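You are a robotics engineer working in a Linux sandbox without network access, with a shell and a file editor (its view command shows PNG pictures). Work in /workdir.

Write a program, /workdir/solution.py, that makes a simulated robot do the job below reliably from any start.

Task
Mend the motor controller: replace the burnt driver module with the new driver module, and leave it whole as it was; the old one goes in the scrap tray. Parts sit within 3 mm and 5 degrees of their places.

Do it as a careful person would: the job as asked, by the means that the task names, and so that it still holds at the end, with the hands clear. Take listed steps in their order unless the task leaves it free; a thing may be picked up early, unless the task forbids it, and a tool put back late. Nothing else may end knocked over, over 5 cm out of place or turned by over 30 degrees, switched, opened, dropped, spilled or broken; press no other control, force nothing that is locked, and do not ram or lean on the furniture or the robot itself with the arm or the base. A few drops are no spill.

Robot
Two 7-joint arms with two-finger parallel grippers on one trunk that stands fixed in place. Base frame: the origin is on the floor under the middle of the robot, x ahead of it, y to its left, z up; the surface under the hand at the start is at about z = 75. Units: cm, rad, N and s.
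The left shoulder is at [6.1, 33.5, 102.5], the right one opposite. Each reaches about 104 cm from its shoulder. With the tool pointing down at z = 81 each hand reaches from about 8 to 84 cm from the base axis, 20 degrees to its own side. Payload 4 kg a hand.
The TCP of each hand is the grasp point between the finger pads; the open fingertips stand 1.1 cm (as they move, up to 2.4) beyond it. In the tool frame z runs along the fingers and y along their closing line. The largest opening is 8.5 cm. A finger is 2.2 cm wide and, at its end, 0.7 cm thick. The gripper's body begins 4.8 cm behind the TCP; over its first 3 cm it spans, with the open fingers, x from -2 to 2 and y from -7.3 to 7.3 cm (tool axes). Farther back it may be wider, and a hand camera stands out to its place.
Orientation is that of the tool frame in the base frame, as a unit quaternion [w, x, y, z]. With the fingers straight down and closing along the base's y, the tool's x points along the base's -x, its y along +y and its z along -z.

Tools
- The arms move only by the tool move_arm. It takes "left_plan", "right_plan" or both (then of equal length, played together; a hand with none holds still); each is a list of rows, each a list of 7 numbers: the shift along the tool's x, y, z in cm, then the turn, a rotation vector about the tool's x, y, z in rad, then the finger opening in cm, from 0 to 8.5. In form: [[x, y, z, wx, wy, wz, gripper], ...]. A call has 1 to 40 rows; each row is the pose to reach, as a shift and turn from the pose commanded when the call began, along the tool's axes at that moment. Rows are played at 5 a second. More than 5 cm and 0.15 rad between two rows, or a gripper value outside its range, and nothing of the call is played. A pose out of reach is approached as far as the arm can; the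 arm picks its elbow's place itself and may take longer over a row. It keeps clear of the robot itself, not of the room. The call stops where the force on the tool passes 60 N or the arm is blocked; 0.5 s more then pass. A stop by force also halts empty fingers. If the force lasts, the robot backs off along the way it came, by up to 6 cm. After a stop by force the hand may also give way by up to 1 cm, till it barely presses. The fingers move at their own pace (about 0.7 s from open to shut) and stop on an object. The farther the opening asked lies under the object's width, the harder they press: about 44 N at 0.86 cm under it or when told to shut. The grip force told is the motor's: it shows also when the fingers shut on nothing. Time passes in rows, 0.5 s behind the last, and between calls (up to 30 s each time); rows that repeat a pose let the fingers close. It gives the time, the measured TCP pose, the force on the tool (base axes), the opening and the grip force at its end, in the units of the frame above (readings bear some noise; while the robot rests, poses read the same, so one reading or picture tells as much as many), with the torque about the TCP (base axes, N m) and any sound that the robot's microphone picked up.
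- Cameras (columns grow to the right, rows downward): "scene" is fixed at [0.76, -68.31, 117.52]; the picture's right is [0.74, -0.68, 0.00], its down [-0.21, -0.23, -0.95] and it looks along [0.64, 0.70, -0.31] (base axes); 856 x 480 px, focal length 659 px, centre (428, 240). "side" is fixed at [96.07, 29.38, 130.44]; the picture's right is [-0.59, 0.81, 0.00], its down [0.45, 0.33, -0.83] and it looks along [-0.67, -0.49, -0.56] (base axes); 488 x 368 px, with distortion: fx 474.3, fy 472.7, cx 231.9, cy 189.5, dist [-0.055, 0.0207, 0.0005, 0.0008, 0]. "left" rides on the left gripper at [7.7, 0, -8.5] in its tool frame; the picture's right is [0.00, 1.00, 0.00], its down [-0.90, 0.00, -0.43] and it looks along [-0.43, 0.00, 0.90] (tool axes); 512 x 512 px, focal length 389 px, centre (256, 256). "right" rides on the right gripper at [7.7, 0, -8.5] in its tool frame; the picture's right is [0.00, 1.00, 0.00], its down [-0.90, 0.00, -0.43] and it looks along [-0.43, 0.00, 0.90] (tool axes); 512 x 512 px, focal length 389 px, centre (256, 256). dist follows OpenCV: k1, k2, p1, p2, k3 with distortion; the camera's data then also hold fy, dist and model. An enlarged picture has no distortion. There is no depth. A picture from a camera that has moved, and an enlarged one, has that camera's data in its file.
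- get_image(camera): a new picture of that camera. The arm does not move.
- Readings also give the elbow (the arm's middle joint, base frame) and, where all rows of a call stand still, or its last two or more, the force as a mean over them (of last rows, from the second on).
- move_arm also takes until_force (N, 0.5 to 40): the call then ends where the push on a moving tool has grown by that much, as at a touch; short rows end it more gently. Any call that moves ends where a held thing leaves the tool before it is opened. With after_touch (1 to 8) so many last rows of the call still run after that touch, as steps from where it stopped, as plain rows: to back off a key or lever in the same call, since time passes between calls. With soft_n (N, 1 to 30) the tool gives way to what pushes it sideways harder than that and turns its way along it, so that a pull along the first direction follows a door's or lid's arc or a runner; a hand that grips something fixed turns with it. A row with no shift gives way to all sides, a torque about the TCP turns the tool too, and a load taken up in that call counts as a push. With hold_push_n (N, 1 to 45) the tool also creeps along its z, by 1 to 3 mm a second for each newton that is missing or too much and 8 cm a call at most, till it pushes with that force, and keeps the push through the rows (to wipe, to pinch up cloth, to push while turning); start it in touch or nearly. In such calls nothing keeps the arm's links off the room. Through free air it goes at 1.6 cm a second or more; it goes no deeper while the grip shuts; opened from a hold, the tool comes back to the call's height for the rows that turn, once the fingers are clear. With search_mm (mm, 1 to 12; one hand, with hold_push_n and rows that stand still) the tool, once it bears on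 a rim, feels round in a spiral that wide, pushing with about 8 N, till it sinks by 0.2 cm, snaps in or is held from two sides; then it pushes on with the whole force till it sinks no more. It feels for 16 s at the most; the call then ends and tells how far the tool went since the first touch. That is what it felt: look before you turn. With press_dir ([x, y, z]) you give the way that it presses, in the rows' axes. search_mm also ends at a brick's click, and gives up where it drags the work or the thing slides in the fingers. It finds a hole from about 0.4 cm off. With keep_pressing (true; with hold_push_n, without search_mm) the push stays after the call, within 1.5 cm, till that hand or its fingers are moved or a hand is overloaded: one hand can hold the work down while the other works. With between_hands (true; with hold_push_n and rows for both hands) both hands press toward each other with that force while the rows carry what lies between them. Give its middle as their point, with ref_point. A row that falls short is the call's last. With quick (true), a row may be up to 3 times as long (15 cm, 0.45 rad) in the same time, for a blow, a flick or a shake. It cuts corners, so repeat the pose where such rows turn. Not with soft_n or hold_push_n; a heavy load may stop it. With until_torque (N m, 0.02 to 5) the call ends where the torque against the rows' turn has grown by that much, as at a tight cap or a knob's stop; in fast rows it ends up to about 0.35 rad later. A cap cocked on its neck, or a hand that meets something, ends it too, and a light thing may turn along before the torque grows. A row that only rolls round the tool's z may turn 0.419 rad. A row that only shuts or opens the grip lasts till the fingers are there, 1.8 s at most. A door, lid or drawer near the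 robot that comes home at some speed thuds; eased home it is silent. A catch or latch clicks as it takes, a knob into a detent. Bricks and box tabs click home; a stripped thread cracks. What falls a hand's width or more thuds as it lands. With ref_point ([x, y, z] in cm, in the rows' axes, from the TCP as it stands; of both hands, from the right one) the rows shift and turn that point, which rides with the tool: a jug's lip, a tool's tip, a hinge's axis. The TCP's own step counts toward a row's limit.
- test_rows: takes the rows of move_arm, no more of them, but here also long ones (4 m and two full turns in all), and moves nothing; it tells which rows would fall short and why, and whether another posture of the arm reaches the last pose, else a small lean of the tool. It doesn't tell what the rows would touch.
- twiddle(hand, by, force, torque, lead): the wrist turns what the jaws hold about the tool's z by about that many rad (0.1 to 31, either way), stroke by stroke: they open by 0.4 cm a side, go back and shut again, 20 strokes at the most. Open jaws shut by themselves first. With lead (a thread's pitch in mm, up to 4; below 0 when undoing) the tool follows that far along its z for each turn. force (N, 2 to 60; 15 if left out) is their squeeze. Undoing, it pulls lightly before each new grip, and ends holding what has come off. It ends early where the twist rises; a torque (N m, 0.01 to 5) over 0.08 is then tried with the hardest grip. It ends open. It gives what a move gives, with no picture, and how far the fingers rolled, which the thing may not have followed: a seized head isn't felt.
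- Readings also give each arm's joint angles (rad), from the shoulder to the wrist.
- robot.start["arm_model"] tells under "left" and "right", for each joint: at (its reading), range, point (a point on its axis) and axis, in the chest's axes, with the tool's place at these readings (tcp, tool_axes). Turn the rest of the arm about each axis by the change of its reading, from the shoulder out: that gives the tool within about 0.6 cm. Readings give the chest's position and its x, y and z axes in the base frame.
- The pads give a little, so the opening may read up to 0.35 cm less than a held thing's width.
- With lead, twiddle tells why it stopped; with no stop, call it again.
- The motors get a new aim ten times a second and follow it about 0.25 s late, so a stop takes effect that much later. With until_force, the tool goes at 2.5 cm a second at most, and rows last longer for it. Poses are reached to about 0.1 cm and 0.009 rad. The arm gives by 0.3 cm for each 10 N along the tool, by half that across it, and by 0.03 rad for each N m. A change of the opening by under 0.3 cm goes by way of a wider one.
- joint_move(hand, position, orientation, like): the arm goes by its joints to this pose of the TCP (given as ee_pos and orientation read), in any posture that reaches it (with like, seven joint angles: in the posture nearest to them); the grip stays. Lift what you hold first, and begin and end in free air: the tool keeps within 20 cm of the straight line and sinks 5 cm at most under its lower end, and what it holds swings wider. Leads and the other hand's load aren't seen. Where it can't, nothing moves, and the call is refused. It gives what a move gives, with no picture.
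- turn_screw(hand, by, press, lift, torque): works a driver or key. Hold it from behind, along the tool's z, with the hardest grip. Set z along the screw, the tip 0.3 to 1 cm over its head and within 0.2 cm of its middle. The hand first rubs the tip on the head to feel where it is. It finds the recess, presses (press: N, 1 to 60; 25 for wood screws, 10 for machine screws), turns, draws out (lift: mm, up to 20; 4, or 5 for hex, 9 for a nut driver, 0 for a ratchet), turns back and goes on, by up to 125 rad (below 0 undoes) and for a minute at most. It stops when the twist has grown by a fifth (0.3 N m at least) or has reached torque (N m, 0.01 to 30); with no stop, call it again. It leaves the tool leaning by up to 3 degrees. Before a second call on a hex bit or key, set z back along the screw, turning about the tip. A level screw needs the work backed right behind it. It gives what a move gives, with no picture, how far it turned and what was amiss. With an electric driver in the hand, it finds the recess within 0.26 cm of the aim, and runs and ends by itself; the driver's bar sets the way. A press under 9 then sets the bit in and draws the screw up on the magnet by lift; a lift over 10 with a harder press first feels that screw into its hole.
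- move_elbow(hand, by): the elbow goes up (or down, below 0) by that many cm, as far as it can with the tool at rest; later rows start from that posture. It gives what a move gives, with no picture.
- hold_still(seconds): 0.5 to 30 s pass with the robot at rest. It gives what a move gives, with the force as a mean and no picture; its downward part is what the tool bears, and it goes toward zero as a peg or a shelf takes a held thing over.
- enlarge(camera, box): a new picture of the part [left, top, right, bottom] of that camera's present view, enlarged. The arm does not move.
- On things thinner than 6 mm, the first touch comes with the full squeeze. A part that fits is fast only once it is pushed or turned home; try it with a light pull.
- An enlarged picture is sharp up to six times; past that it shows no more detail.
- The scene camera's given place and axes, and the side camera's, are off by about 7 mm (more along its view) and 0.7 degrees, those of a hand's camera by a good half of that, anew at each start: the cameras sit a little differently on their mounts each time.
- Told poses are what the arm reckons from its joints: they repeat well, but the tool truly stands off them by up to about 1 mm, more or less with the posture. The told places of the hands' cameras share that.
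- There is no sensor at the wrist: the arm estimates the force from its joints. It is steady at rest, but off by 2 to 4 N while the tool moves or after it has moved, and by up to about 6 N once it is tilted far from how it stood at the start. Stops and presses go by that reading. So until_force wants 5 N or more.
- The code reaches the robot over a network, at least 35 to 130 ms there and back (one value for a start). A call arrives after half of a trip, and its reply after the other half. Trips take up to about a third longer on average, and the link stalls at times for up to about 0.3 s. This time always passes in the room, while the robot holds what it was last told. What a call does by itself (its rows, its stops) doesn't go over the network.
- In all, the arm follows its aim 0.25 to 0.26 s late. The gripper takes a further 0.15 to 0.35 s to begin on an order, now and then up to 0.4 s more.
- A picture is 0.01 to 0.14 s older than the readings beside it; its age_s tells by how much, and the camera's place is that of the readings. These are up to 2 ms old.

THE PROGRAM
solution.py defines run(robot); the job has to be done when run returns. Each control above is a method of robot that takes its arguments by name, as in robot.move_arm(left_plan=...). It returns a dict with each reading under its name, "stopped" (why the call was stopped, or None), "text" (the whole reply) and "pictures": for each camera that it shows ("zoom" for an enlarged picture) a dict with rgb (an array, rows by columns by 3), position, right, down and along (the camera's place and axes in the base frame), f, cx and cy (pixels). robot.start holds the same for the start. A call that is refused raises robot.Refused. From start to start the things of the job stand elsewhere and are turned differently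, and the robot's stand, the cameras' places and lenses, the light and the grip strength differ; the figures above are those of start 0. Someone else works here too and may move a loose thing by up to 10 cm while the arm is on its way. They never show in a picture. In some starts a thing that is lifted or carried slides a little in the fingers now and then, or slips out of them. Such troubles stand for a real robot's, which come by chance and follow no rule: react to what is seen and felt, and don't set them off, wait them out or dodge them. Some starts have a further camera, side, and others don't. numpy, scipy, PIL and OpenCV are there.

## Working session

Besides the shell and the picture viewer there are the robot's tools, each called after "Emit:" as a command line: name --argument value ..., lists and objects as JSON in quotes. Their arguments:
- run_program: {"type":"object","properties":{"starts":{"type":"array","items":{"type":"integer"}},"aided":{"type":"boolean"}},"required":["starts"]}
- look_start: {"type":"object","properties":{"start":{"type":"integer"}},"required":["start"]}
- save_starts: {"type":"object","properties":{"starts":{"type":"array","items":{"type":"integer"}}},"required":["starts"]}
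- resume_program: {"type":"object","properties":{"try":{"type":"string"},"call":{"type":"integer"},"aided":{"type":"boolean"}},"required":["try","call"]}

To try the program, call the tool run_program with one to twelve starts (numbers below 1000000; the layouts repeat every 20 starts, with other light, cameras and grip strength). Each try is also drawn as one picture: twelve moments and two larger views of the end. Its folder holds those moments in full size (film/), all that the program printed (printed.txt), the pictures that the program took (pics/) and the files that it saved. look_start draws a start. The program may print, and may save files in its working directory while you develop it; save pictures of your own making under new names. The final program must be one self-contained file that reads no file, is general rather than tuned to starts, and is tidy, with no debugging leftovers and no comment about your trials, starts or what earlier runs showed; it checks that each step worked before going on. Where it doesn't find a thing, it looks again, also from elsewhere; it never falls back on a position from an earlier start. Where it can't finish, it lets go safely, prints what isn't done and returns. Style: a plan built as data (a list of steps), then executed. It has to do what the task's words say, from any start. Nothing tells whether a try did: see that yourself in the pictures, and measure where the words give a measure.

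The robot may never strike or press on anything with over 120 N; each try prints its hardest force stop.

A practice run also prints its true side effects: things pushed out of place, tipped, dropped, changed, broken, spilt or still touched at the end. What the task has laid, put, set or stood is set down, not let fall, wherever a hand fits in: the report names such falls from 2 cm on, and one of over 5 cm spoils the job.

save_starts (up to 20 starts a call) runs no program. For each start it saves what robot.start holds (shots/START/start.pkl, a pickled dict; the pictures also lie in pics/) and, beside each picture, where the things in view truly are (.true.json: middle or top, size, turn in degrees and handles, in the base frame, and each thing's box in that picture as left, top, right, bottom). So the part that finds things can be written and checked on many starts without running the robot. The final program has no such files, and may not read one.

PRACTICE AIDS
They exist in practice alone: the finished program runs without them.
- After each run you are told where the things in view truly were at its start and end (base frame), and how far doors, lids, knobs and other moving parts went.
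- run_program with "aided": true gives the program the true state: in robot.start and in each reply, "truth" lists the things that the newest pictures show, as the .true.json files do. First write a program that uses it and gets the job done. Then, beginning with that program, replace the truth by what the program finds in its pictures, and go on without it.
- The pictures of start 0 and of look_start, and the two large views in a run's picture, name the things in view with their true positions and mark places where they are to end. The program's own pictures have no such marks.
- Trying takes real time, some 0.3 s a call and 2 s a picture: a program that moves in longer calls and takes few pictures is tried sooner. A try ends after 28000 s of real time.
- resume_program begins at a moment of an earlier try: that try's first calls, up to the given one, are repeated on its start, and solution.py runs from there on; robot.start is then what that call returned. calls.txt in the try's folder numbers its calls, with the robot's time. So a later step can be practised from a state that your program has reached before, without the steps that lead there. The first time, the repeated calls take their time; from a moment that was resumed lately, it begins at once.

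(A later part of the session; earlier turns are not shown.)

```bash
cd /workdir && cat src/30_fit.py src/40_find.py
```

```text
# --------------------------------------------------------------------------
# Pictures, and fitting shapes to their edges
# --------------------------------------------------------------------------

def fingertip(gap):
    """How far the fingertips stand beyond the TCP at an opening."""
    return math.sqrt(5.715 ** 2 - (gap / 2 - 0.58) ** 2) - 3.285


def camera_pose(picture):
    axes = np.stack([picture["right"], picture["down"], picture["along"]], 1)
    return pose(picture["position"], Rotation.from_matrix(axes).as_rotvec())


class View:
    """A hand camera's picture, with the pose of the hand that took it."""

    def __init__(self, picture, mount, tool, gap):
        self.rgb = np.asarray(picture["rgb"], np.float32)
        self.pose = camera_pose(picture) @ mount
        self.f = picture["f"]
        self.centre = np.array([picture["cx"], picture["cy"]]) - 0.5
        self.tool = tool
        tip, side = fingertip(gap), gap / 2
        finger = [((-1.25, side - 0.1, -8), (1.25, side + 1.7, tip + 0.1)),
                  ((-1.6, side - 0.1, -8), (1.6, 8, tip - 3.6)),
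                  ((-2.1, 0.9, -8), (2.1, 8, tip - 4.6))]
        self.fingers = np.array(finger + [np.sort(np.multiply(b, (1, -1, 1)), 0) for b in finger])
        self._tones = {}

    def project(self, points):
        local = (points - self.pose[:3, 3]) @ self.pose[:3, :3]
        return local[..., :2] / np.maximum(local[..., 2:], 1.0) * self.f + self.centre

    def scale(self, point):
        """Pixels for each cm at a point."""
        return self.f / max((point - self.pose[:3, 3]) @ self.pose[:3, 2], 1.0)

    def sees(self, points):
        pixels = self.project(points)
        inside = ((pixels > 3) & (pixels < np.array(self.rgb.shape[1::-1]) - 4)).all(-1)
        return inside & ~self.hidden(points, self.tool, self.fingers)

    def hidden(self, points, frame, boxes):
        """Which points lie behind any of the boxes, these being given in a frame."""
        back = inv(frame)
        start = apply(back, points)
        ray = apply(back, self.pose[:3, 3]) - start + 1e-9
        out = np.zeros(len(start), bool)
        for low, high in boxes:
            a, b = (low + 0.02 - start) / ray, (high - 0.02 - start) / ray
            out |= np.maximum(np.minimum(a, b).max(1), 0) < np.minimum(np.maximum(a, b).min(1), 1)
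        return out

    def tones(self, blur):
        """Smoothed brightness and two hue channels, little changed by exposure."""
        level = round(2 * math.log2(max(blur, 0.7)))
        if level not in self._tones:
            mix = np.float32([[0.33, 0.34, 0.33], [0.8, 0, -0.8], [-0.4, 0.8, -0.4]])
            smooth = cv2.GaussianBlur(self.rgb, (0, 0), 2 ** (level / 2))
            self._tones[level] = smooth @ mix.T / (self.rgb.mean() + 20)
        return self._tones[level]

    @cached_property
    def tints(self):
        """Redness, yellowness and lightness of each pixel, against those of the bench."""
        smooth = cv2.GaussianBlur(self.rgb, (0, 0), 1.2) + 8
        red, green, blue = np.log(smooth).transpose(2, 0, 1)
        light = np.log(smooth.mean(2))
        tints = np.dstack([red - green, green - blue, light])
        return tints - np.median(tints[light >= np.percentile(light, 50)], 0)

    def tinted(self, points, tint):
        low, high = np.transpose(tint)
        tints = sample(self.tints, self.project(points))
        return ((tints > low) & (tints < high)).all(-1)

    def edge_field(self, point):
        """The way that edges run around each pixel, as a vector of twice their normal's angle."""
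        scale = self.scale(point)
        down, across = np.gradient(self.tones(0.05 * scale), axis=(0, 1))
        xx, yy, xy = (across ** 2).sum(2), (down ** 2).sum(2), (across * down).sum(2)
        field = np.dstack([xx - yy, 2 * xy]) / (xx + yy + (0.4 / scale) ** 2)[..., None]
        return cv2.GaussianBlur(np.float32(field), (0, 0), 0.14 * scale)


def sample(image, pixels):
    flat = np.float32(pixels).reshape(-1, 2)
    rows = np.resize(flat, (len(flat) // 1024 + 1, 1024, 2))
    got = cv2.remap(image, rows, None, cv2.INTER_LINEAR, borderMode=cv2.BORDER_REPLICATE)
    return got.reshape(-1, image.shape[2])[:len(flat)].reshape(pixels.shape[:-1] + image.shape[2:])


def match_edges(view, shape, frame, reach, screens=()):
    """Looks across each visible edge sample for the picture's edge, up to reach cm off.

    Gives the samples, their normals in the picture, the pixels found and their trust.
    """
    points = apply(frame, shape.points)
    shown = view.sees(points) & shape.shows(view, frame)
    for other, place in screens:
        shown &= ~view.hidden(points, place, other.solids)
    points = points[shown]
    pixels = view.project(points)
    along = view.project(points + shape.runs[shown] @ frame[:3, :3].T) - pixels
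    normals = along[:, ::-1] * (1, -1) / (norm(along, axis=1, keepdims=True) + 1e-9)
    wide = max(reach * view.scale(frame[:3, 3]), 2.5)
    step = max(wide / 10, 0.5)
    offsets = span(wide + step, step)
    probes = (pixels[:, None, None] + offsets[:, None, None] * normals[:, None, None]
              + np.linspace(-1, 1, 5)[:, None] * along[:, None, None])
    profile = sample(view.tones(0.8 * step), probes).mean(2)
    slope = (profile[:, 2:] - profile[:, :-2]) * max(step, 1) / step
    strength = norm(slope, axis=2)
    bright = view.project(points + 0.1 * shape.bright[shown] @ frame[:3, :3].T) - pixels
    strength *= (bright * normals).sum(1)[:, None] * slope[..., 0] >= 0
    left, middle, right = strength[:, :-2], strength[:, 1:-1], strength[:, 2:]
    merit = middle / (middle + 0.15) * np.exp(-0.7 * (offsets[2:-2] / wide) ** 2)
    merit *= (middle >= left) & (middle > right)
    best = np.arange(len(points)), merit.argmax(1)
    left, middle, right = left[best], middle[best], right[best]
    shift = np.clip(0.5 * (right - left) / (2 * middle - left - right + 1e-9), -0.5, 0.5)
    found = pixels + (offsets[2:-2][best[1]] + shift * step)[:, None] * normals
    trust = middle ** 2 / (middle ** 2 + FAINT_EDGE ** 2) * (merit[best] > 0)
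    return shape.points[shown], normals, found, trust


def solve(misses, trust, tolerance, values, spread):
    """Robust least squares, each value being drawn to zero by its spread."""
    free = np.flatnonzero(spread)
    miss = misses(values)
    slopes = np.stack([(misses(values + 1e-4 * unit) - miss) / 1e-4
                       for unit in np.eye(len(values))[free]], 1)
    prior, change = 1 / spread[free] ** 2, np.zeros(len(free))
    for ease in (3, 2, 1.5, 1, 1):
        weight = trust / tolerance ** 2 / (1 + ((miss + slopes @ change) / (ease * tolerance)) ** 2) ** 2
        change = -np.linalg.solve(slopes.T * weight @ slopes + np.diag(prior),
                                  slopes.T @ (weight * miss) + prior * values[free])
    values = values.copy()
    values[free] += change
    return values


def fit_model(sightings, spread, reaches):
    """Finds the values that put shapes on their edges in all views.

    A sighting is (shape, view, place, screens), with place(values) the shape's pose.
    Gives the values, and the share of the visible edges that the pictures bear out.
    """
    spread = np.array(spread, float)
    values = np.zeros(len(spread))
    for reach in reaches:
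        matches = [(view, place, *match_edges(view, shape, place(values), reach, screens))
                   for shape, view, place, screens in sightings]
        trust = np.concatenate([match[-1] for match in matches])
        if len(trust) < 12:
            return values, 0.0
        scales = np.concatenate([np.full(len(points), view.scale(place(values)[:3, 3]))
                                 for view, place, points, *_ in matches])

        def misses(trial):
            return np.concatenate([((view.project(apply(place(trial), points)) - found) * normals).sum(1)
                                   for view, place, points, normals, found, _ in matches])

        tolerance = np.maximum(0.3 * reach * scales, 0.9)
        values = solve(misses, trust, tolerance, values, spread)
    return values, float(np.mean(trust * (abs(misses(values)) < tolerance)))


def fit(shape, views, guess, spread, reaches=NEAR, screens=()):
    """Refines a pose; spread is how far it may shift along and turn about its own axes."""
    def place(values):
        return guess @ pose(values[:3], values[3:])

    values, score = fit_model([(shape, view, place, screens) for view in views], spread, reaches)
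    return place(values), score


def best_fit(shape, views, frames, shifts, spread, screens=(), keep=10):
    """Tries each of the poses at each of the shifts, and refines the likeliest few."""
    fields = [view.edge_field(frames[0][:3, 3]) for view in views]
    ranked = []
    for frame in frames:
        merit = np.zeros(len(shifts))
        for view, field in zip(views, fields):
            points = apply(frame, shape.points)
            shown = np.flatnonzero(shape.shows(view, frame) & view.sees(points))
            shown = shown[::len(shown) // 60 + 1]
            points = points[shown]
            along = view.project(points + shape.runs[shown] @ frame[:3, :3].T) - view.project(points)
            angle = 2 * np.arctan2(along[:, 1], along[:, 0])
            met = sample(field, view.project(points + shifts[:, None]))
            merit -= (met[..., 0] @ np.cos(angle) + met[..., 1] @ np.sin(angle)) / (len(shown) + 1)
        ranked.append((merit.max(), pose(shifts[merit.argmax()]) @ frame))
    ranked.sort(key=lambda entry: -entry[0])
    fits = [fit(shape, views, frame, spread, FAR[2:], screens) for _, frame in ranked[:keep]]
    return max(fits, key=lambda entry: entry[1])


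# --------------------------------------------------------------------------
# Finding and recognising things
# --------------------------------------------------------------------------

def patches(thing, view, level, count=4):
    """Upright poses at which the picture shows a patch of the thing's tint and size."""
    cell = 0.25
    ahead = apply(view.pose, (0, 0, 0.5 * (view.pose[2, 3] - level)))
    across = span(34, cell)
    cells = lattice(ahead[0] + across, ahead[1] + across, [level + thing.face])
    mask = np.float32(view.tinted(cells, thing.tint) & view.sees(cells)).reshape(len(across), -1)
    around = span(thing.radius + 1.5, cell)
    yaws = np.arange(18) * math.pi / 18
    contrasts = []
    for yaw in yaws:
        local = apply(upright(0, 0, 0, -yaw), lattice(around, around, [0]))
        beyond = (abs(local) - np.divide(thing.size, 2))[:, :2].max(1).reshape(len(around), -1)
        inside, ring = beyond <= 0, (beyond > 0) & (beyond < 1)
        contrasts.append(cv2.filter2D(mask, -1, inside / inside.sum() - 0.7 * ring / ring.sum()).ravel())
    contrast, turn = np.max(contrasts, 0), yaws[np.argmax(contrasts, 0)]
    found = []
    while len(found) < count and contrast.max() > 0.25:
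        best = contrast.argmax()
        found.append(upright(*cells[best, :2], level, turn[best]))
        contrast[norm(cells - cells[best], axis=1) < thing.radius] = 0
    return found


def fit_flat(thing, views, guess, screens=()):
    """Fits a thing that stands level, roughly at the guessed place."""
    frames = [guess @ upright(0, 0, 0, yaw) for yaw in span(0.3, 0.06)]
    heights, spread = [0], FLAT
    if thing is CONTROLLER:
        frames += [frame @ HALF_TURN for frame in frames]
        heights, spread = span(1.5, 0.5), LEVEL
    shifts = lattice(span(1.8, 0.2), span(1.8, 0.2), heights)
    return best_fit(thing.shape, views, frames, shifts, spread, screens, keep=3)


def stands_out(thing, view, frame):
    """How much more of its tint shows on a thing than around it."""
    face = lattice(span(0.38, 0.095), span(0.38, 0.095), [1]) * (*thing.size[:2], thing.face)
    ring = np.array(disc(*apply(frame, thing.middle), thing.radius + 0.7, 24))[:, :3]
    return view.tinted(apply(frame, face), thing.tint).mean() - 1.5 * view.tinted(ring, thing.tint).mean()


def view_share(thing, view, frame):
    return view.sees(apply(frame, thing.corners)).mean()


def candidates(thing, view, level, last=None):
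    """Likely poses of a thing with their merits, the best first; last is where it was seen before."""
    fits = [fit_flat(thing, [view], patch) for patch in patches(thing, view, level)]
    if last is not None and thing.is_part:
        shifts = lattice(span(4, 0.25), span(4, 0.25), [0])
        for x, y in lattice(span(8, 8), span(8, 8)) + last[:2, 3]:
            frames = [upright(x, y, level, yaw) for yaw in np.arange(0, math.pi, 0.4 / thing.radius)]
            fits.append(best_fit(thing.shape, [view], frames, shifts, FLAT, keep=2))
    rated = [(score + 0.5 * stands_out(thing, view, frame), frame) for frame, score in fits
             if view_share(thing, view, frame) > 0.6]
    found = []
    for merit, frame in sorted(rated, key=lambda entry: -entry[0]):
        if merit > thing.sure and all(apart(frame, other)[0] > 2 for other, _ in found):
            found.append((frame, merit))
    return found


def fit_tumbled(thing, views, guess, level, screens=()):
    """Fits a thing that may lean, lie on any side or rest on something else."""
    leans = [pose(turn=turn) for turn in lattice(span(0.6, 0.3), span(0.6, 0.3), [0]) if norm(turn) < 0.7]
    x, y, _ = apply(guess, thing.middle)
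    frames = [upright(x, y, level, yaw) @ thing.lying(turn)
              for turn in leans + ON_EACH_FACE[1:] for yaw in np.arange(0, math.pi, 0.45 / thing.radius)]
    shifts = lattice(span(1.8, 0.3), span(1.8, 0.3), np.arange(-0.4, 3.5, 0.5))
    return best_fit(thing.shape, views, frames, shifts, FREE, screens, keep=24)


def fit_held(part, view, guess):
    """Fits a part in the fingers: where it was, unless the picture shows that it slid."""
    kept, score = fit(part.shape, [view], guess, GRIPPED)
    pivot = guess @ pose(part.middle)
    frames = [pivot @ pose(turn=(0, pitch, 0)) @ pose(-part.middle) for pitch in span(0.5, 0.05)]
    shifts = lattice(span(1.2, 0.15), [0], span(1.8, 0.15)) @ guess[:3, :3].T
    slid, other = best_fit(part.shape, [view], frames, shifts, SLIDING, keep=5)
    return (slid, other) if other > score + 0.1 else (kept, score)


def top_face(view, frame):
    """Points on a module's top, in its own frame, and their colours."""
    points = lattice(span(1.7, 0.04), span(1.2, 0.04), [NEW.size[2]])
    return points, sample(view.rgb, view.project(apply(frame, points))) + 8


def burn_mark(view, frame):
    """Share of a module's top that is dark brown."""
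    _, colours = top_face(view, frame)
    warmth, light = np.log(colours[:, 0] / colours[:, 2]), colours.mean(1)
    return np.mean((warmth > np.median(warmth) + 0.2) & (light < 0.85 * np.median(light)))


def long_line_side(view, frame):
    """Above zero if the longer line of a module's print lies toward its +y."""
    points, colours = top_face(view, frame)
    light = colours.mean(1)
    ink = np.maximum(np.median(light) - light, 0) * (abs(points[:, :2]) < (1.3, 0.8)).all(1)
    ink = np.maximum(ink - 0.3 * ink.max(), 0) + 1e-9
    upper, lower = (np.average(points[half, 0] ** 2, weights=ink[half])
                    for half in (points[:, 1] > 0, points[:, 1] < 0))
    return upper - lower
```

```bash
cd /workdir && cat src/50_arm.py src/60_bench.py
```

```text
# --------------------------------------------------------------------------
# One arm, with its gripper and camera
# --------------------------------------------------------------------------

class Trouble(Exception):
    """Something did not work this time."""


def pointing_down(position, yaw, lean=0.0):
    """A tool pose; at yaw 0 the camera is on the robot's side, and lean lowers it."""
    return upright(*position, yaw) @ pose(turn=(0, math.pi - lean, 0))


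class Arm:
    def __init__(self, robot, name):
        self.robot, self.name = robot, name
        model = robot.start["arm_model"][name]
        self.shoulder = np.add(robot.start["chest position"], model["point"][1])
        self.side = np.sign(self.shoulder[1])
        self.wrist_sense = -np.sign(np.dot(model["axis"][6], model["tool_axes"][2]))
        self.mount, self.calibrated = np.eye(4), False
        self.opening, self.shut = WIDE_OPEN, False
        self.view = None
        self.sounds = []
        self.note(robot.start)
        self.lens = inv(self.pose) @ camera_pose(robot.start["pictures"][name])

    def note(self, reply):
        w, x, y, z = reply[f"{self.name}_orientation"]
        self.pose = pose(reply[f"{self.name}_ee_pos"], Rotation.from_quat([x, y, z, w]).as_rotvec())
        self.gap = reply[f"{self.name}_finger_gap"]
        self.wrist = reply[f"{self.name}_joint angles"][6]
        self.sounds += [text for text in reply["text"].splitlines() if "heard" in text]

    def heard(self, sound):
        return any(sound in text for text in self.sounds)

    def stretch(self, tool):
        """Distance from the shoulder to the wrist at a tool pose."""
        return norm(apply(tool, (0, 0, -WRIST_TO_TCP)) - self.shoulder)

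    def wrist_at(self, tool):
        """About how the last joint would stand at a tool pose."""
        now, then = (math.atan2(*(frame[:3, 3] - self.shoulder)[1::-1]) for frame in (self.pose, tool))
        return wrap(self.wrist + self.wrist_sense * (swing_between(self.pose, tool) - then + now))

    def ease(self, tool):
        """The swing about the vertical that keeps a tool pose clear of the last joint's stops."""
        wrist = self.wrist_at(tool)
        return self.wrist_sense * (np.clip(wrist, -EASY_WRIST, EASY_WRIST) - wrist)

    def viewpoint(self, position, yaw, lean=0.0):
        """A pose to look from, as near to the one asked for as is easy; yaw is toward the arm's own side."""
        yaw = yaw * self.side + self.ease(pointing_down(position, yaw * self.side, lean))
        return self.within_reach(pointing_down(position, yaw, lean))

    def within_reach(self, tool):
        """The pose, drawn toward the shoulder as far as need be."""
        inward = np.r_[self.shoulder[:2] - tool[:2, 3], 0]
        while self.stretch(tool) > REACH:
            tool = pose(0.3 * inward / norm(inward)) @ tool
        return tool

    def play(self, frames, **limits):
        """Goes through poses given from the present one; tells whether the call was stopped."""
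        rows = [np.r_[frame[:3, 3], turn_of(frame), self.opening].tolist() for frame in frames]
        reply = self.robot.move_arm(**{f"{self.name}_plan": rows}, **limits)
        self.note(reply)
        return bool(reply["stopped"])

    def go(self, target, step, swing=0.0, **limits):
        """Goes straight to a pose, swinging so far about the vertical; tells whether it got there."""
        start, shift = self.pose, target[:3, 3] - self.pose[:3, 3]
        tilt = turn_of(inv(start) @ upright(0, 0, 0, -swing) @ target)
        count = math.ceil(max(norm(shift) / step, (abs(swing) + norm(tilt)) / 0.13, 1))
        path = [upright(*(start[:3, 3] + share * shift), share * swing) @ pose(-start[:3, 3])
                @ start @ pose(turn=share * tilt) for share in np.r_[1:count + 1, count] / count]
        for leg in np.array_split(path, math.ceil(max(len(path) / 40, (abs(swing) + norm(tilt)) / 2.6))):
            if self.play(inv(start) @ leg, **limits):
                return False
            start = leg[-1]
        distance, angle = apart(self.pose, target)
        return distance < 0.7 and angle < 0.06

    def settle(self, target):
        """Works off the last millimetres to a pose."""
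        for _ in range(3):
            distance, angle = apart(self.pose, target)
            if distance < 0.06 and angle < 0.006:
                return
            self.go(target, 0.3)

    def travel(self, target, floor, step):
        """Rises to at least the floor's height, crosses over, and stays there above the target."""
        if self.pose[2, 3] < floor - 0.3:
            self.go(at_height(self.pose, floor), step)
        target = at_height(target, max(target[2, 3], floor))
        distance, angle = apart(self.pose, target)
        if distance < 0.3 and angle < 0.03:
            return
        swing = self.wrist_sense * (self.wrist_at(target) - self.wrist)
        swing += wrap(swing_between(self.pose, target) - swing)
        if self.pose[2, 3] < floor - 1 or not self.go(target, step, swing):
            raise Trouble(f"the {self.name} hand was stopped on its way")

    def grip(self, opening):
        self.shut = opening <= self.opening < WIDE_OPEN
        self.opening = min(opening, WIDE_OPEN)
        self.play([np.eye(4)] * 3)

    def look(self):
        picture = self.robot.get_image(camera=self.name)["pictures"][self.name]
        self.pose = camera_pose(picture) @ inv(self.lens)
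        self.view = View(picture, self.mount, self.pose, self.gap)
        return self.view

    def look_closely(self, point, radius):
        """The whole picture and, if the point shows in it, an enlargement around that."""
        view = self.look()
        middle, half = view.project(point), radius * view.scale(point)
        box = np.clip([middle - half, middle + half], 0, view.rgb.shape[1::-1]).astype(int)
        if (box[1] - box[0]).min() < half or half > 0.4 * len(view.rgb):
            return [view]
        picture = self.robot.enlarge(camera=self.name, box=box.ravel().tolist())["pictures"]["zoom"]
        return [view, View(picture, self.mount, self.pose, self.gap)]


def camera_mount(views, guess):
    """How the camera sits off its told place, from views of the controller and of the open fingers."""
    sightings = [(view, *fit_flat(CONTROLLER, [view], guess)) for view in views]
    sightings = [(view, levelled(frame)) for view, frame, score in sightings if score > 0.45]
    if len(sightings) < 3:
        raise Trouble("the motor controller doesn't show where it was")

    def as_told(view, values):
        return view.pose @ inv(pose(values[:3], values[3:6])) @ inv(view.pose)

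    def controller(view, values):
        return as_told(view, values) @ sightings[0][1] @ upright(*values[6:])

    def misses(values):
        return np.ravel([view.project(apply(controller(view, values), CONTROLLER.corners))
                         - view.project(apply(frame, CONTROLLER.corners)) for view, frame in sightings])

    spread = np.array([0.6, 0.6, 0.8, 0.012, 0.012, 0.012, 3, 3, 1, 0.1])
    rough = solve(misses, 1.0, 10.0, np.zeros(len(spread)), spread)
    edges = []
    for view, _ in sightings:
        bare = copy(view)
        bare.fingers = ()
        edges += [(CONTROLLER.shape, view, lambda more, view=view: controller(view, rough + more), ()),
                  (fingers_shape(), bare, lambda more, view=view: as_told(view, rough + more) @ view.tool, ())]
    more, score = fit_model(edges, spread, FAR[2:] + NEAR[1:])
    if score < CONTROLLER.sure:
        raise Trouble("the views of the motor controller don't agree")
    values = rough + more
    return pose(values[:3], values[3:6]), sightings[0][1] @ upright(*values[6:])


# --------------------------------------------------------------------------
# What is known of the bench, and ways to take hold of a part
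# --------------------------------------------------------------------------

class Bench:
    def __init__(self):
        self.level = WORK_AREA[2]
        self.places = {}
        self.seated = {BURNT, SINK, GUARD}
        self.overviews = []
        self.bad_spots = []

    def note(self, thing, frame):
        self.places[thing] = frame
        if thing is CONTROLLER:
            self.places.update({part: self.seat_of(part) for part in self.seated})

    def seat_of(self, part):
        return raised(self.places[CONTROLLER], part.seat)

    def screens(self, thing):
        """The other shapes, which may hide some of a thing."""
        return [(other.shape, frame) for other, frame in self.places.items() if other is not thing]

    def in_the_way(self, points, part):
        """Whether any of the points lies in a known thing other than the part."""
        for thing, frame in self.places.items():
            boxes = thing.shape.solids if len(thing.shape.solids) else [thing.corners[[0, -1]]]
            local = apply(inv(frame), points)
            if thing is not part and any(((local > low) & (local < high)).all(1).any() for low, high in boxes):
                return True
        return False

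    def free_spot(self, part, arm):
        """A point of the bench near the part, with bare wood all around and well within reach."""
        cell = 0.5
        across = span(32, cell)
        cells = lattice(across, across, [0]) + (*self.places[CONTROLLER][:2, 3], self.level)
        taken = np.ones(len(cells), bool)
        for view in self.overviews:
            taken = np.where(view.sees(cells), ~view.tinted(cells, WOOD), taken)
        for thing, frame in self.places.items():
            if thing is not part:
                taken |= (abs(apply(inv(levelled(frame)), cells)) < np.divide(thing.size, 2))[:, :2].all(1)
        for spot in self.bad_spots:
            taken |= norm(cells - spot, axis=1) < 4
        _, blots = cv2.connectedComponents(np.pad(np.uint8(taken).reshape(len(across), -1), 1, constant_values=1))
        bare = (blots == 0) | (np.bincount(blots.ravel())[blots] < 4)
        room = cell * cv2.distanceTransform(np.uint8(bare), cv2.DIST_L2, 5)[1:-1, 1:-1].ravel() - part.radius
        way = norm(cells - self.places[part][:3, 3], axis=1)
        strain = np.maximum(abs(norm((cells - arm.shoulder)[:, :2], axis=1) - 47) - 13, 0)
        best = np.argmax(np.minimum(room, 4) - 0.07 * way - 0.25 * strain)
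        if room[best] < 0.5:
            raise Trouble("no free spot shows on the bench")
        return cells[best]


@dataclass
class Grasp:
    tool: np.ndarray    # in the part's frame
    width: float
    rest: np.ndarray    # how the part can be set down from it, on a point at the origin
    regrasps: int       # how many more it then takes to stand it upright
    square: bool        # from straight above and across, as the controller leaves room for

    def hand_points(self):
        """Points on the opened fingers, their links and the camera, in the part's frame."""
        half, tip = (self.width + FINGER_PLAY) / 2, fingertip(self.width)
        finger = [(half, tip), (half + 0.9, tip), (half + 1.5, tip - 2), (half + 2.2, tip - 4), (half + 4, tip - 6)]
        points = [(x, side * y, z) for y, z in finger for x, side in lattice((-1.2, 0, 1.2), (-1, 1))]
        return apply(self.tool, np.r_[points, lattice((6, 10), (-2, 2), [-6.5])])


def leans_too_far(tool):
    """Whether the hand or its camera would come too near the bench."""
    return not (-0.53 < tool[2, 0] < 0.89 and abs(tool[2, 1]) < 0.72 and tool[2, 2] < -0.45)


def lifted_clear(tool, width, lying, height):
    """A grasp, shifted up till the fingertips stay above a height when the part lies so."""
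    half = (width + FINGER_PLAY) / 2 + 0.7
    tips = apply(lying @ tool, lattice((-1.1, 1.1), (-half, half), [fingertip(width)]))
    return inv(lying) @ raised(lying @ tool, max(height - tips[:, 2].min(), 0))


def grasps_of(part, frame):
    """All ways to take a part as it lies and to set it down on one of its faces."""
    ground = apply(frame, part.corners)[:, 2].min()
    for turn, lean in product(CUBE_TURNS, np.arange(-2, 4) * math.pi / 12):
        tool = pose(part.middle) @ turn @ pose(turn=(0, lean, 0))
        width = abs(tool[:3, 1]) @ part.size
        if part is SINK and tool[0, 1] and tool[2, 2] < -0.4:
            width = FIN_LENGTH
        if width > WIDE_OPEN or leans_too_far(frame @ tool):
            continue
        entry = 1 / max(2 * abs(tool[:3, 2]) / part.size)
        tool = tool @ pose((0, 0, min(part.middle[2] - part.bite, PAD_LENGTH - entry) - fingertip(width)))
        for face in ON_EACH_FACE:
            rest = part.lying(face)
            if not leans_too_far(rest @ tool):
                on_side = face[2, 1] and part.size[0] > WIDE_OPEN
                regrasps = 2 if on_side else 1 - face[2, 2]
                clear = lifted_clear(lifted_clear(tool, width, rest, 0.68), width, frame, ground + 0.4)
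                yield Grasp(clear, width, rest, regrasps, square=bool(tool[1, 1] and tool[2, 2] < -0.99))
```

```bash
cd /workdir && cat src/70_job.py; cat dev/build.sh dev/sum.sh dev/lg.sh; cat dev/spy.py
```

```text
# --------------------------------------------------------------------------
# Carrying out the plan
# --------------------------------------------------------------------------

class Job:
    def __init__(self, robot):
        self.robot = robot
        self.arms = [Arm(robot, "right"), Arm(robot, "left")]
        self.bench = Bench()
        self.held = None        # the part in the hand
        self.grasp = None
        self.hold = None        # its pose in the tool's frame
        self.failed_grasps = []
        self.misfits = 0        # times that it didn't go home from this grasp

    # ---- the hands

    def rise(self):
        height = self.safe_height()
        if self.arm.pose[2, 3] < height:
            self.arm.go(at_height(self.arm.pose, height), STEADY)

    def safe_height(self):
        """Height of the TCP at which the hand and its load clear everything."""
        if self.held is None:
            tops = [apply(frame, thing.corners)[:, 2].max() + 5 for thing, frame in self.bench.places.items()]
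            return max([self.bench.level + HOVER] + tops)
        underside = apply(self.arm.pose @ self.hold, self.held.corners)[:, 2].min()
        return self.bench.level + CARRY + self.arm.pose[2, 3] - underside

    def travel(self, tool):
        self.arm.travel(tool, self.safe_height(), STEADY if self.held else BRISK)

    def park(self, arm):
        aside = pointing_down(arm.shoulder + (32, 6.5 * arm.side, 2.5), 1.1 * arm.side)
        arm.travel(aside, self.bench.level + 20, BRISK)

    def use(self, arm):
        if arm is not self.arm:
            self.park(self.arm)
            self.arm = arm
        if not arm.calibrated:
            self.calibrate()

    def calibrate(self):
        """Looks at the controller from four sides, to learn how the hand's camera sits."""
        arm, views = self.arm, []
        rough = self.sight(CONTROLLER)
        for yaw, lean, back, height in ((0.3, 0, 0, 13), (2.9, 0, 0, 13), (1.57, -0.35, 4, 15), (1.57, 0, 0, HOVER)):
            position = rough[:3, 3] + (0, back * arm.side, height)
            self.travel(arm.viewpoint(position, yaw, lean))
            views.append(arm.look())
        arm.mount, frame = camera_mount(views, rough)
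        arm.calibrated = True
        self.bench.level = frame[2, 3]
        self.bench.note(CONTROLLER, frame)

    # ---- looking

    def overview(self, point):
        height = self.bench.level + (HOVER + 2 if self.held else OVERVIEW)
        self.travel(self.arm.viewpoint((point[0] + 3, point[1], height), 0.3, -0.18))
        view = self.arm.look()
        if self.held is None:
            self.bench.overviews.append(view)
        return view

    def search(self, thing):
        """Yields likely poses of a thing, looking from one place after another."""
        last = self.bench.places.get(thing)
        around = self.bench.places.get(CONTROLLER, pose(WORK_AREA)) if last is None else last
        if last is None:
            for view in list(self.bench.overviews):
                yield from candidates(thing, view, self.bench.level)[:1]
        for offset in ((0, 0), (0, -14), (0, 14), (12, 0), (-12, 0), (6, -28), (6, 28)):
            view = self.overview(around[:2, 3] + offset)
            yield from candidates(thing, view, self.bench.level, last)[:2]

    def sight(self, thing):
        """About where a thing is, from high above."""
        for frame, merit in self.search(thing):
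            if merit > thing.sure + 0.2:
                return levelled(frame)
        raise Trouble(f"the {thing.name} is nowhere to be seen")

    def close_views(self, thing, frame, yaw):
        point = apply(frame, thing.middle)
        over = (*point[:2], self.bench.level)
        if self.held is None and self.arm.stretch(pointing_down(over, 0)) > REACH + 2:
            self.use(min(self.arms, key=lambda arm: arm.stretch(pointing_down(over, 0))))
        self.travel(self.arm.viewpoint((*point[:2], self.safe_height()), yaw))
        return self.arm.look_closely(point, thing.radius + 2.5)

    def recognise(self, thing, views, frame, score):
        """Notes where a thing is, if the pictures bear out its shape and its looks there."""
        if score < thing.sure or view_share(thing, views[0], frame) < 0.4:
            return False
        if thing in (SINK, NEW, BURNT) and stands_out(thing, views[0], frame) < 0.1:
            return False
        last = self.bench.places.get(thing, frame)
        turned = thing is not CONTROLLER and frame[:3, 0] @ last[:3, 0] < 0
        if thing in (NEW, BURNT) and tilt_of(frame) < 0.9:
            if (burn_mark(views[-1], frame) > 0.12) != (thing is BURNT):
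                return False
            if thing is NEW:
                turned = long_line_side(views[-1], frame) > 0
        frame = frame @ HALF_TURN if turned else frame
        self.bench.note(thing, levelled(frame) if tilt_of(frame) < 0.04 else frame)
        return True

    def inspect(self, thing, rough):
        """Looks from close by at where a thing should be, and notes how it lies there."""
        views = self.close_views(thing, rough, math.pi / 2)
        screens = self.bench.screens(thing)
        if self.recognise(thing, views, *fit_flat(thing, views, levelled(rough), screens)):
            return True
        if not thing.is_part or fit_tumbled(thing, views, rough, self.bench.level, screens)[1] < 0.8 * thing.sure:
            return False
        views += self.close_views(thing, rough, 0.2)
        return self.recognise(thing, views, *fit_tumbled(thing, views, rough, self.bench.level, screens))

    def locate(self, thing):
        bench = self.bench
        if thing in bench.seated:
            self.locate(CONTROLLER)
            seat = bench.seat_of(thing)
            frame, score = fit(thing.shape, [self.arm.view], seat, FLAT, screens=bench.screens(thing))
            if score > 0.75 * thing.sure and apart(frame, seat)[0] < 0.3:
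                return
            bench.seated.remove(thing)
        if self.inspect(thing, bench.places[thing]):
            return
        if not any(self.inspect(thing, frame) for frame, _ in self.search(thing)):
            raise Trouble(f"the {thing.name} is nowhere to be seen")

    def follow(self, thing, view):
        """Makes sure from one picture that a thing is still in its place, and refines that."""
        before = self.bench.places[thing]
        screens = self.bench.screens(thing)
        if tilt_of(before) < 0.01:
            frame, score = fit_flat(thing, [view], before, screens)
            frame = levelled(frame)
        else:
            frame, score = fit(thing.shape, [view], before, FREE, screens=screens)
        distance, angle = apart(frame, before)
        if score < 0.85 * thing.sure or (thing.is_part and (distance > 0.5 or angle > 0.12)):
            return False
        self.bench.note(thing, frame)
        return True

    def check_hold(self):
        """Looks at the part in the fingers, which may have slid; gives the picture."""
        arm, part = self.arm, self.held
        view = arm.look()
        if abs(arm.gap - self.grasp.width) > 0.5:
            raise Trouble(f"the {part.name} has slipped from the fingers")
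        frame, score = fit_held(part, view, arm.pose @ self.hold)
        if score > 0.7 * part.sure:
            self.hold = inv(arm.pose) @ frame
        self.bench.note(part, arm.pose @ self.hold)
        return view

    def is_done(self, part, goal):
        bench = self.bench
        frame = bench.places[part]
        if goal == SEAT:
            return part in bench.seated
        if goal == SCRAP:
            corners = apply(inv(bench.places[TRAY]) @ frame, part.corners)
            inside = (abs(corners[:, :2]) < np.divide(TRAY.size[:2], 2)).all()
            return inside and corners[:, 2].min() < TRAY_FLOOR + 0.4
        return tilt_of(frame) < 0.1 and frame[2, 3] < bench.level + 0.8

    # ---- picking up

    def choose_grasp(self, part, goal):
        """The hand and the grasp with the most room and the least strain, here and at the goal."""
        bench = self.bench
        frame = bench.places[part]

        def cost(arm, grasp):
            tools = [frame @ grasp.tool]
            if goal == SEAT and grasp.square:
                tools.append(bench.seat_of(part) @ grasp.tool)
            elif goal == SCRAP:
                tools.append(pose(bench.places[TRAY][:3, 3] - frame[:3, 3]) @ tools[0])
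            stretch = max(arm.stretch(raised(tool, CARRY)) for tool in tools)
            wrist = max(abs(arm.wrist_at(tool)) for tool in tools)
            camera_out = apply(tools[0], (8, 0, 0))[0] - bench.places[CONTROLLER][0, 3]
            failures = sum(apart(tool, tools[0])[0] < 1.5 and abs(tool[:3, 1] @ tools[0][:3, 1]) > 0.9
                           for tool in self.failed_grasps)
            return (0.15 * max(stretch - 63, 0) + 3 * max(stretch - REACH, 0) + 0.6 * (arm is not self.arm)
                    + 0.1 * wrist + 3 * max(wrist - EASY_WRIST, 0) + 0.2 * max(camera_out - 22, 0)
                    + 2 * (not grasp.square) + (1 + grasp.tool[2, 2]) + (1 + tools[0][2, 2])
                    + 5 * grasp.regrasps + apply(grasp.rest, part.middle)[2] + 2 * abs(grasp.tool[2, 1])
                    + 12 * abs(tools[0][2, 1]) + 1.5 * failures
                    + 6 * bench.in_the_way(apply(frame, grasp.hand_points()), part))

        options = [(arm, grasp) for arm in self.arms for grasp in grasps_of(part, frame)]
        if not options:
            raise Trouble(f"the {part.name} can't be gripped as it lies")
        return min(options, key=lambda option: cost(*option))

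    def pick_up(self, part, goal):
        bench = self.bench
        arm, grasp = self.choose_grasp(part, goal)
        self.use(arm)
        tool = bench.places[part] @ grasp.tool
        self.failed_grasps.append(tool)
        arm.opening = min(grasp.width + FINGER_PLAY, WIDE_OPEN)
        self.travel(arm.within_reach(at_height(tool, self.safe_height())))
        if not arm.go(tool, SLOW, until_force=TOUCH):
            raise Trouble(f"the fingers met something on their way to the {part.name}")
        shown = self.follow(CONTROLLER if part in bench.seated else part, arm.look())
        if not shown or apart(bench.places[part] @ grasp.tool, tool)[0] > 0.6:
            raise Trouble(f"the {part.name} is no longer between the fingers")
        arm.settle(bench.places[part] @ grasp.tool)
        arm.grip(grasp.width - SQUEEZE)
        if abs(arm.gap - grasp.width) > 0.4:
            raise Trouble(f"the fingers didn't close squarely on the {part.name}")
        self.failed_grasps.clear()
        bench.seated.discard(part)
        self.held, self.grasp, self.hold = part, grasp, inv(grasp.tool)
        if not arm.go(raised(arm.pose, part.guide + 0.6), 2 * CREEP, until_force=30):
            raise Trouble(f"the {part.name} didn't come up")

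    # ---- putting down

    def carry_over(self, target):
        """Brings the part above a pose and looks at it there."""
        self.travel(self.arm.within_reach(at_height(target @ inv(self.hold), self.safe_height())))
        return self.check_hold()

    def lower_to(self, target, height):
        if not self.arm.go(raised(target, height) @ inv(self.hold), SLOW, until_force=TOUCH):
            raise Trouble(f"the {self.held.name} was stopped on its way down")
        return self.check_hold()

    def height_over(self, target):
        return apply(self.arm.pose @ self.hold, self.held.middle)[2] - apply(target, self.held.middle)[2]

    def touch_down(self, target):
        """Lowers the part till it bears on something; tells whether that is at the target."""
        if self.arm.go(raised(self.arm.pose, -self.height_over(target) - 1.5), CREEP, until_force=TOUCH):
            raise Trouble(f"nothing bears the {self.held.name}")
        return self.is_down(target)

    def is_down(self, target):
        if self.height_over(target) > 0.25:
            self.check_hold()
        return self.height_over(target) < 0.35

    def lying_at(self, point):
        """The pose in which the part is set down at a point, the hand swinging no more than need be."""
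        tool = self.grasp.rest @ inv(self.hold)
        yaw = swing_between(tool, self.arm.pose)
        return upright(*point, yaw + self.arm.ease(upright(*point, yaw) @ tool)) @ self.grasp.rest

    def put_on_bench(self):
        spot = self.bench.free_spot(self.held, self.arm)
        target = self.lying_at(spot)
        self.carry_over(target)
        self.bench.bad_spots.append(spot)
        self.lower_to(target, 1.5)
        if not self.touch_down(target):
            raise Trouble(f"something lies under the {self.held.name}")
        self.bench.bad_spots.pop()
        self.let_go(target)

    def carry_to(self, base, aim):
        """Brings the part low over the pose that aim() gives on a base, which may have moved."""
        if not self.follow(base, self.carry_over(aim())):
            self.locate(base)
            self.carry_over(aim())
        if not self.follow(base, self.lower_to(aim(), self.held.guide + 1.4)):
            raise Trouble(f"the {base.name} is no longer under the {self.held.name}")
        return aim()

    def put_in_tray(self):
        target = self.carry_to(TRAY, lambda: self.lying_at(apply(self.bench.places[TRAY], (0, 0, TRAY_FLOOR))))
        self.arm.settle(raised(target, 2) @ inv(self.hold))
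        if not self.touch_down(target):
            raise Trouble(f"the {self.held.name} doesn't reach the floor of the tray")
        self.let_go(target)

    def put_on_seat(self):
        arm, part = self.arm, self.held
        seat = self.carry_to(CONTROLLER, lambda: self.bench.seat_of(part))
        arm.settle(raised(seat, part.guide + 0.4) @ inv(self.hold))
        arm.sounds.clear()
        down = self.touch_down(seat)
        if not (arm.heard("snap") if part.snaps else down):
            arm.play([np.eye(4)] * 4, hold_push_n=part.push, search_mm=4, press_dir=(-arm.pose[2, :3]).tolist())
            if not (arm.heard("snap") if part.snaps else self.is_down(seat)):
                self.misfits += 1
                raise Trouble(f"the {part.name} didn't go home")
        self.bench.seated.add(part)
        self.let_go(seat)

    def let_go(self, frame):
        self.bench.note(self.held, frame)
        self.held, self.misfits = None, 0
        self.withdraw()

    def withdraw(self):
        """Opens the hand just enough to come free, and fully once it is clear."""
        if self.arm.shut:
            self.arm.grip(max(self.arm.gap, self.arm.opening + SQUEEZE) + FINGER_PLAY)
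        self.rise()
        self.arm.grip(WIDE_OPEN)

    def put_down(self, goal):
        askew = apart(self.hold, inv(self.grasp.tool))[1] > 0.2
        if goal == SEAT and self.grasp.square and not askew and self.misfits < 2:
            self.put_on_seat()
        elif goal == SCRAP:
            self.put_in_tray()
        else:
            self.put_on_bench()

    # ---- steps

    def recover(self):
        """After a trouble: finds out whether the part is still in the hand, and gets clear."""
        arm = self.arm
        if self.held:
            arm.grip(arm.opening)
            if arm.gap > self.grasp.width - 0.5:
                self.rise()
            else:
                self.let_go(at_height(levelled(arm.pose @ self.hold), self.bench.level))
        else:
            self.withdraw()

    def persist(self, attempt, *arguments):
        """Repeats an attempt till it tells that its aim is reached."""
        for _ in range(ROUNDS):
            try:
                if attempt(*arguments):
                    return
            except (Trouble, self.robot.Refused) as trouble:
                print(f"Trying again: {trouble}.")
                self.recover()
        raise Trouble("it failed time after time")

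    def survey(self):
        """Makes sure that everything is there before anything is taken apart."""
        for arm in self.arms:
            if arm is not self.arm:
                self.park(arm)
        self.use(self.arm)
        for side in (1, -1):
            self.overview(self.bench.places[CONTROLLER][:2, 3] + (-2, 13 * side))
        for thing in (TRAY, NEW):
            self.bench.note(thing, self.sight(thing))
        return True

    def advance(self, part, goal):
        """Looks where the part is and, unless that is its goal, moves it there."""
        if self.held is None:
            self.locate(part)
            if self.is_done(part, goal):
                return True
            self.pick_up(part, goal)
        self.put_down(goal)
        return False

    def finish(self):
        """Sets down what the hand still holds, and takes the hand away."""
        if self.held:
            self.arm.go(at_height(self.arm.pose, self.bench.level), CREEP, until_force=TOUCH)
            self.let_go(self.arm.pose @ self.hold)
        self.park(self.arm)


def run(robot):
    job = Job(robot)
    steps = list(PLAN)
    try:
        job.persist(job.survey)
        while steps:
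            job.persist(job.advance, *steps[0])
            part, goal = steps.pop(0)
            print(f"Done: the {part.name} {goal}.")
    except (Trouble, robot.Refused) as trouble:
        print(f"Giving up: {trouble}.")
        for part, goal in steps:
            print(f"Not done: the {part.name} {goal}.")
    job.finish()
#!/bin/sh
# build.sh [final | extra dev files]
cd /workdir
if [ "$1" = final ]; then cat src/*.py > solution.py; else cat src/*.py dev/spy.py "$@" > solution.py; fi
python -m py_compile solution.py && wc -l solution.py
#!/bin/bash
# sum.sh RUN : troubles per start
for d in /workdir/runs/$1_*; do echo "== ${d##*/} done $(grep -c 'PRINT Done' $d/log.txt) searches $(grep -c search_mm $d/log.txt) tumbled $(grep -c fit_tumbled $d/log.txt) cal $(grep -c '^CALIB' $d/log.txt) minheld $(grep fit_held $d/log.txt | sed 's/.*score //' | cut -c1-4 | sort | head -1)"; grep -n PRINT $d/log.txt | grep -v Done | cut -c1-150 | head -${2:-6}; done
#!/bin/bash
# lg.sh RUNDIR from to
sed -n "$2,$3p" /workdir/runs/$1/log.txt | grep -v -E '#[0-9]+ (get_image|enlarge)' | sed 's/motor controller/CTRL/; s/ driver module//; s/  */ /g; s/until_force/uf/; s/ q7 [-0-9.]*//' | cut -c1-${4:-200}


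# ======================= DEV ONLY =======================
import pickle as _pk, sys as _sys, traceback as _tb, builtins as _bi
np.set_printoptions(precision=2,suppress=True,linewidth=200)
_LOG=open('log.txt','a'); _T={}; _N=[0]
def _log(*a): _LOG.write(' '.join(str(x) for x in a)+'\n'); _LOG.flush()
def print(*a):
    _log('PRINT',*a)
    if not str(a[0]).startswith('Done'): _bi.print(*a)
def _p(f): return '[%.2f %.2f %.2f y%.1f t%.1f]'%(*f[:3,3],np.degrees(yaw_of(f)),np.degrees(min(tilt_of(f),9)))
def _err(thing,f):
    t=_T.get(thing.name)
    if not t: return ''
    c=apply(f,thing.middle)-t['centre']
    if thing is CONTROLLER: c[2]=f[2,3]-75
    return 'err %s y%.1f (t%d)'%(c,wrap(np.degrees(yaw_of(f))-t['yaw']+(90 if thing is TRAY else 0),180),t['tilt'])
class _Spy:
    def __init__(s,r): s.r=r; s.start=r.start; s.Refused=r.Refused; s.watch(r.start)
    def watch(s,L):
        for t in L.get('truth') or []:
            if 'centre' not in t or 'yaw' not in t or 'probe' in t['name']: continue
            o=_T.get(t['name'])
            if o and (norm(np.subtract(o['centre'],t['centre']))>0.15 or abs(o['yaw']-t['yaw'])>1 or abs(o['tilt']-t['tilt'])>1): _log('        *',t['name'],t['centre'],t['yaw'],t['tilt'])
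            _T[t['name']]=t
    def __getattr__(s,k):
        def call(**kw):
            L=getattr(s.r,k)(**kw); _N[0]+=1
            if k=='move_arm':
                h='left' if 'left_plan' in kw else 'right'; rows=kw[h+'_plan']
                _log('   #%d'%_N[0],h[0],len(rows),np.array(rows[-1]),{a:b for a,b in kw.items() if 'plan' not in a and a!='press_dir'} or '','->',L[h+'_ee_pos'],'F',L[h+'_ft_force'],'gap',L[h+'_finger_gap'],'q7',L[h+'_joint angles'][6],'t',L['clock'],(L['stopped'] or '')[:130])
                for ln in L['text'].split('\n'):
                    if not ln.startswith(('left','right','clock','chest','stopped')): _log('      >>',ln[:200])
            else: _log('   #%d'%_N[0],k)
            s.watch(L); return L
        return call
_View=View
class View(_View):
    def __init__(s,picture,mount,tool,gap):
        super().__init__(picture,mount,tool,gap); s.name='v%03d'%_N[0]
        _pk.dump(dict(args=(picture,mount,tool,gap),T=dict(_T)),open(s.name+'.pkl','wb'))
_depth=[0]
def _wrap(name):
    f=globals()[name]
    def g(thing,views,*a,**k):
        _depth[0]+=1
        try: r=f(thing,views,*a,**k)
        finally: _depth[0]-=1
        if _depth[0]: return r
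        vn=[v.name for v in views] if isinstance(views,list) else views.name
        if name=='candidates': _log('  cand',thing.name,vn,[(_p(f),round(float(m),2)) for f,m in r[:3]])
        elif name=='stands_out': _log('  stands_out %.2f'%r)
        else: _log(' ',name,thing.name,vn,'score %.2f'%r[1],_p(r[0]),'moved %.2f %.3f'%apart(r[0],a[0]),_err(thing,r[0]))
        return r
    globals()[name]=g
for _n in('candidates','fit_flat','fit_tumbled','fit_held','stands_out'): _wrap(_n)
_fit=fit
def fit(shape,views,guess,*a,**k):
    r=_fit(shape,views,guess,*a,**k); who=_sys._getframe(1)
    if who.f_code.co_name in('locate','follow','sits'): _log('  fit in',who.f_code.co_name,who.f_locals.get('thing',who.f_locals.get('part')).name,'score %.2f'%r[1],'moved %.2f %.3f'%apart(r[0],guess))
    return r
def _trace(n):
    f=getattr(Job,n)
    def g(s,*a):
        _log(n.upper(),*[getattr(x,'name',x) for x in a if isinstance(x,(str,Thing,Arm))]); r=f(s,*a)
        if n=='choose_grasp': _log('  grasp',r[0].name,r[1].width,r[1].square,_p(r[1].tool))
        if n=='calibrate': _log('  mount',s.arm.mount[:3,3],turn_of(s.arm.mount)*57.3,_err(CONTROLLER,s.bench.places[CONTROLLER]))
        return r
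    setattr(Job,n,g)
for _n in('advance','calibrate','choose_grasp','put_on_bench','put_in_tray','put_on_seat','recover','finish'): _trace(_n)
_run=run
def run(robot):
    try: _run(_Spy(robot))
    except Exception: _log('PRINT',_tb.format_exc()); raise
```

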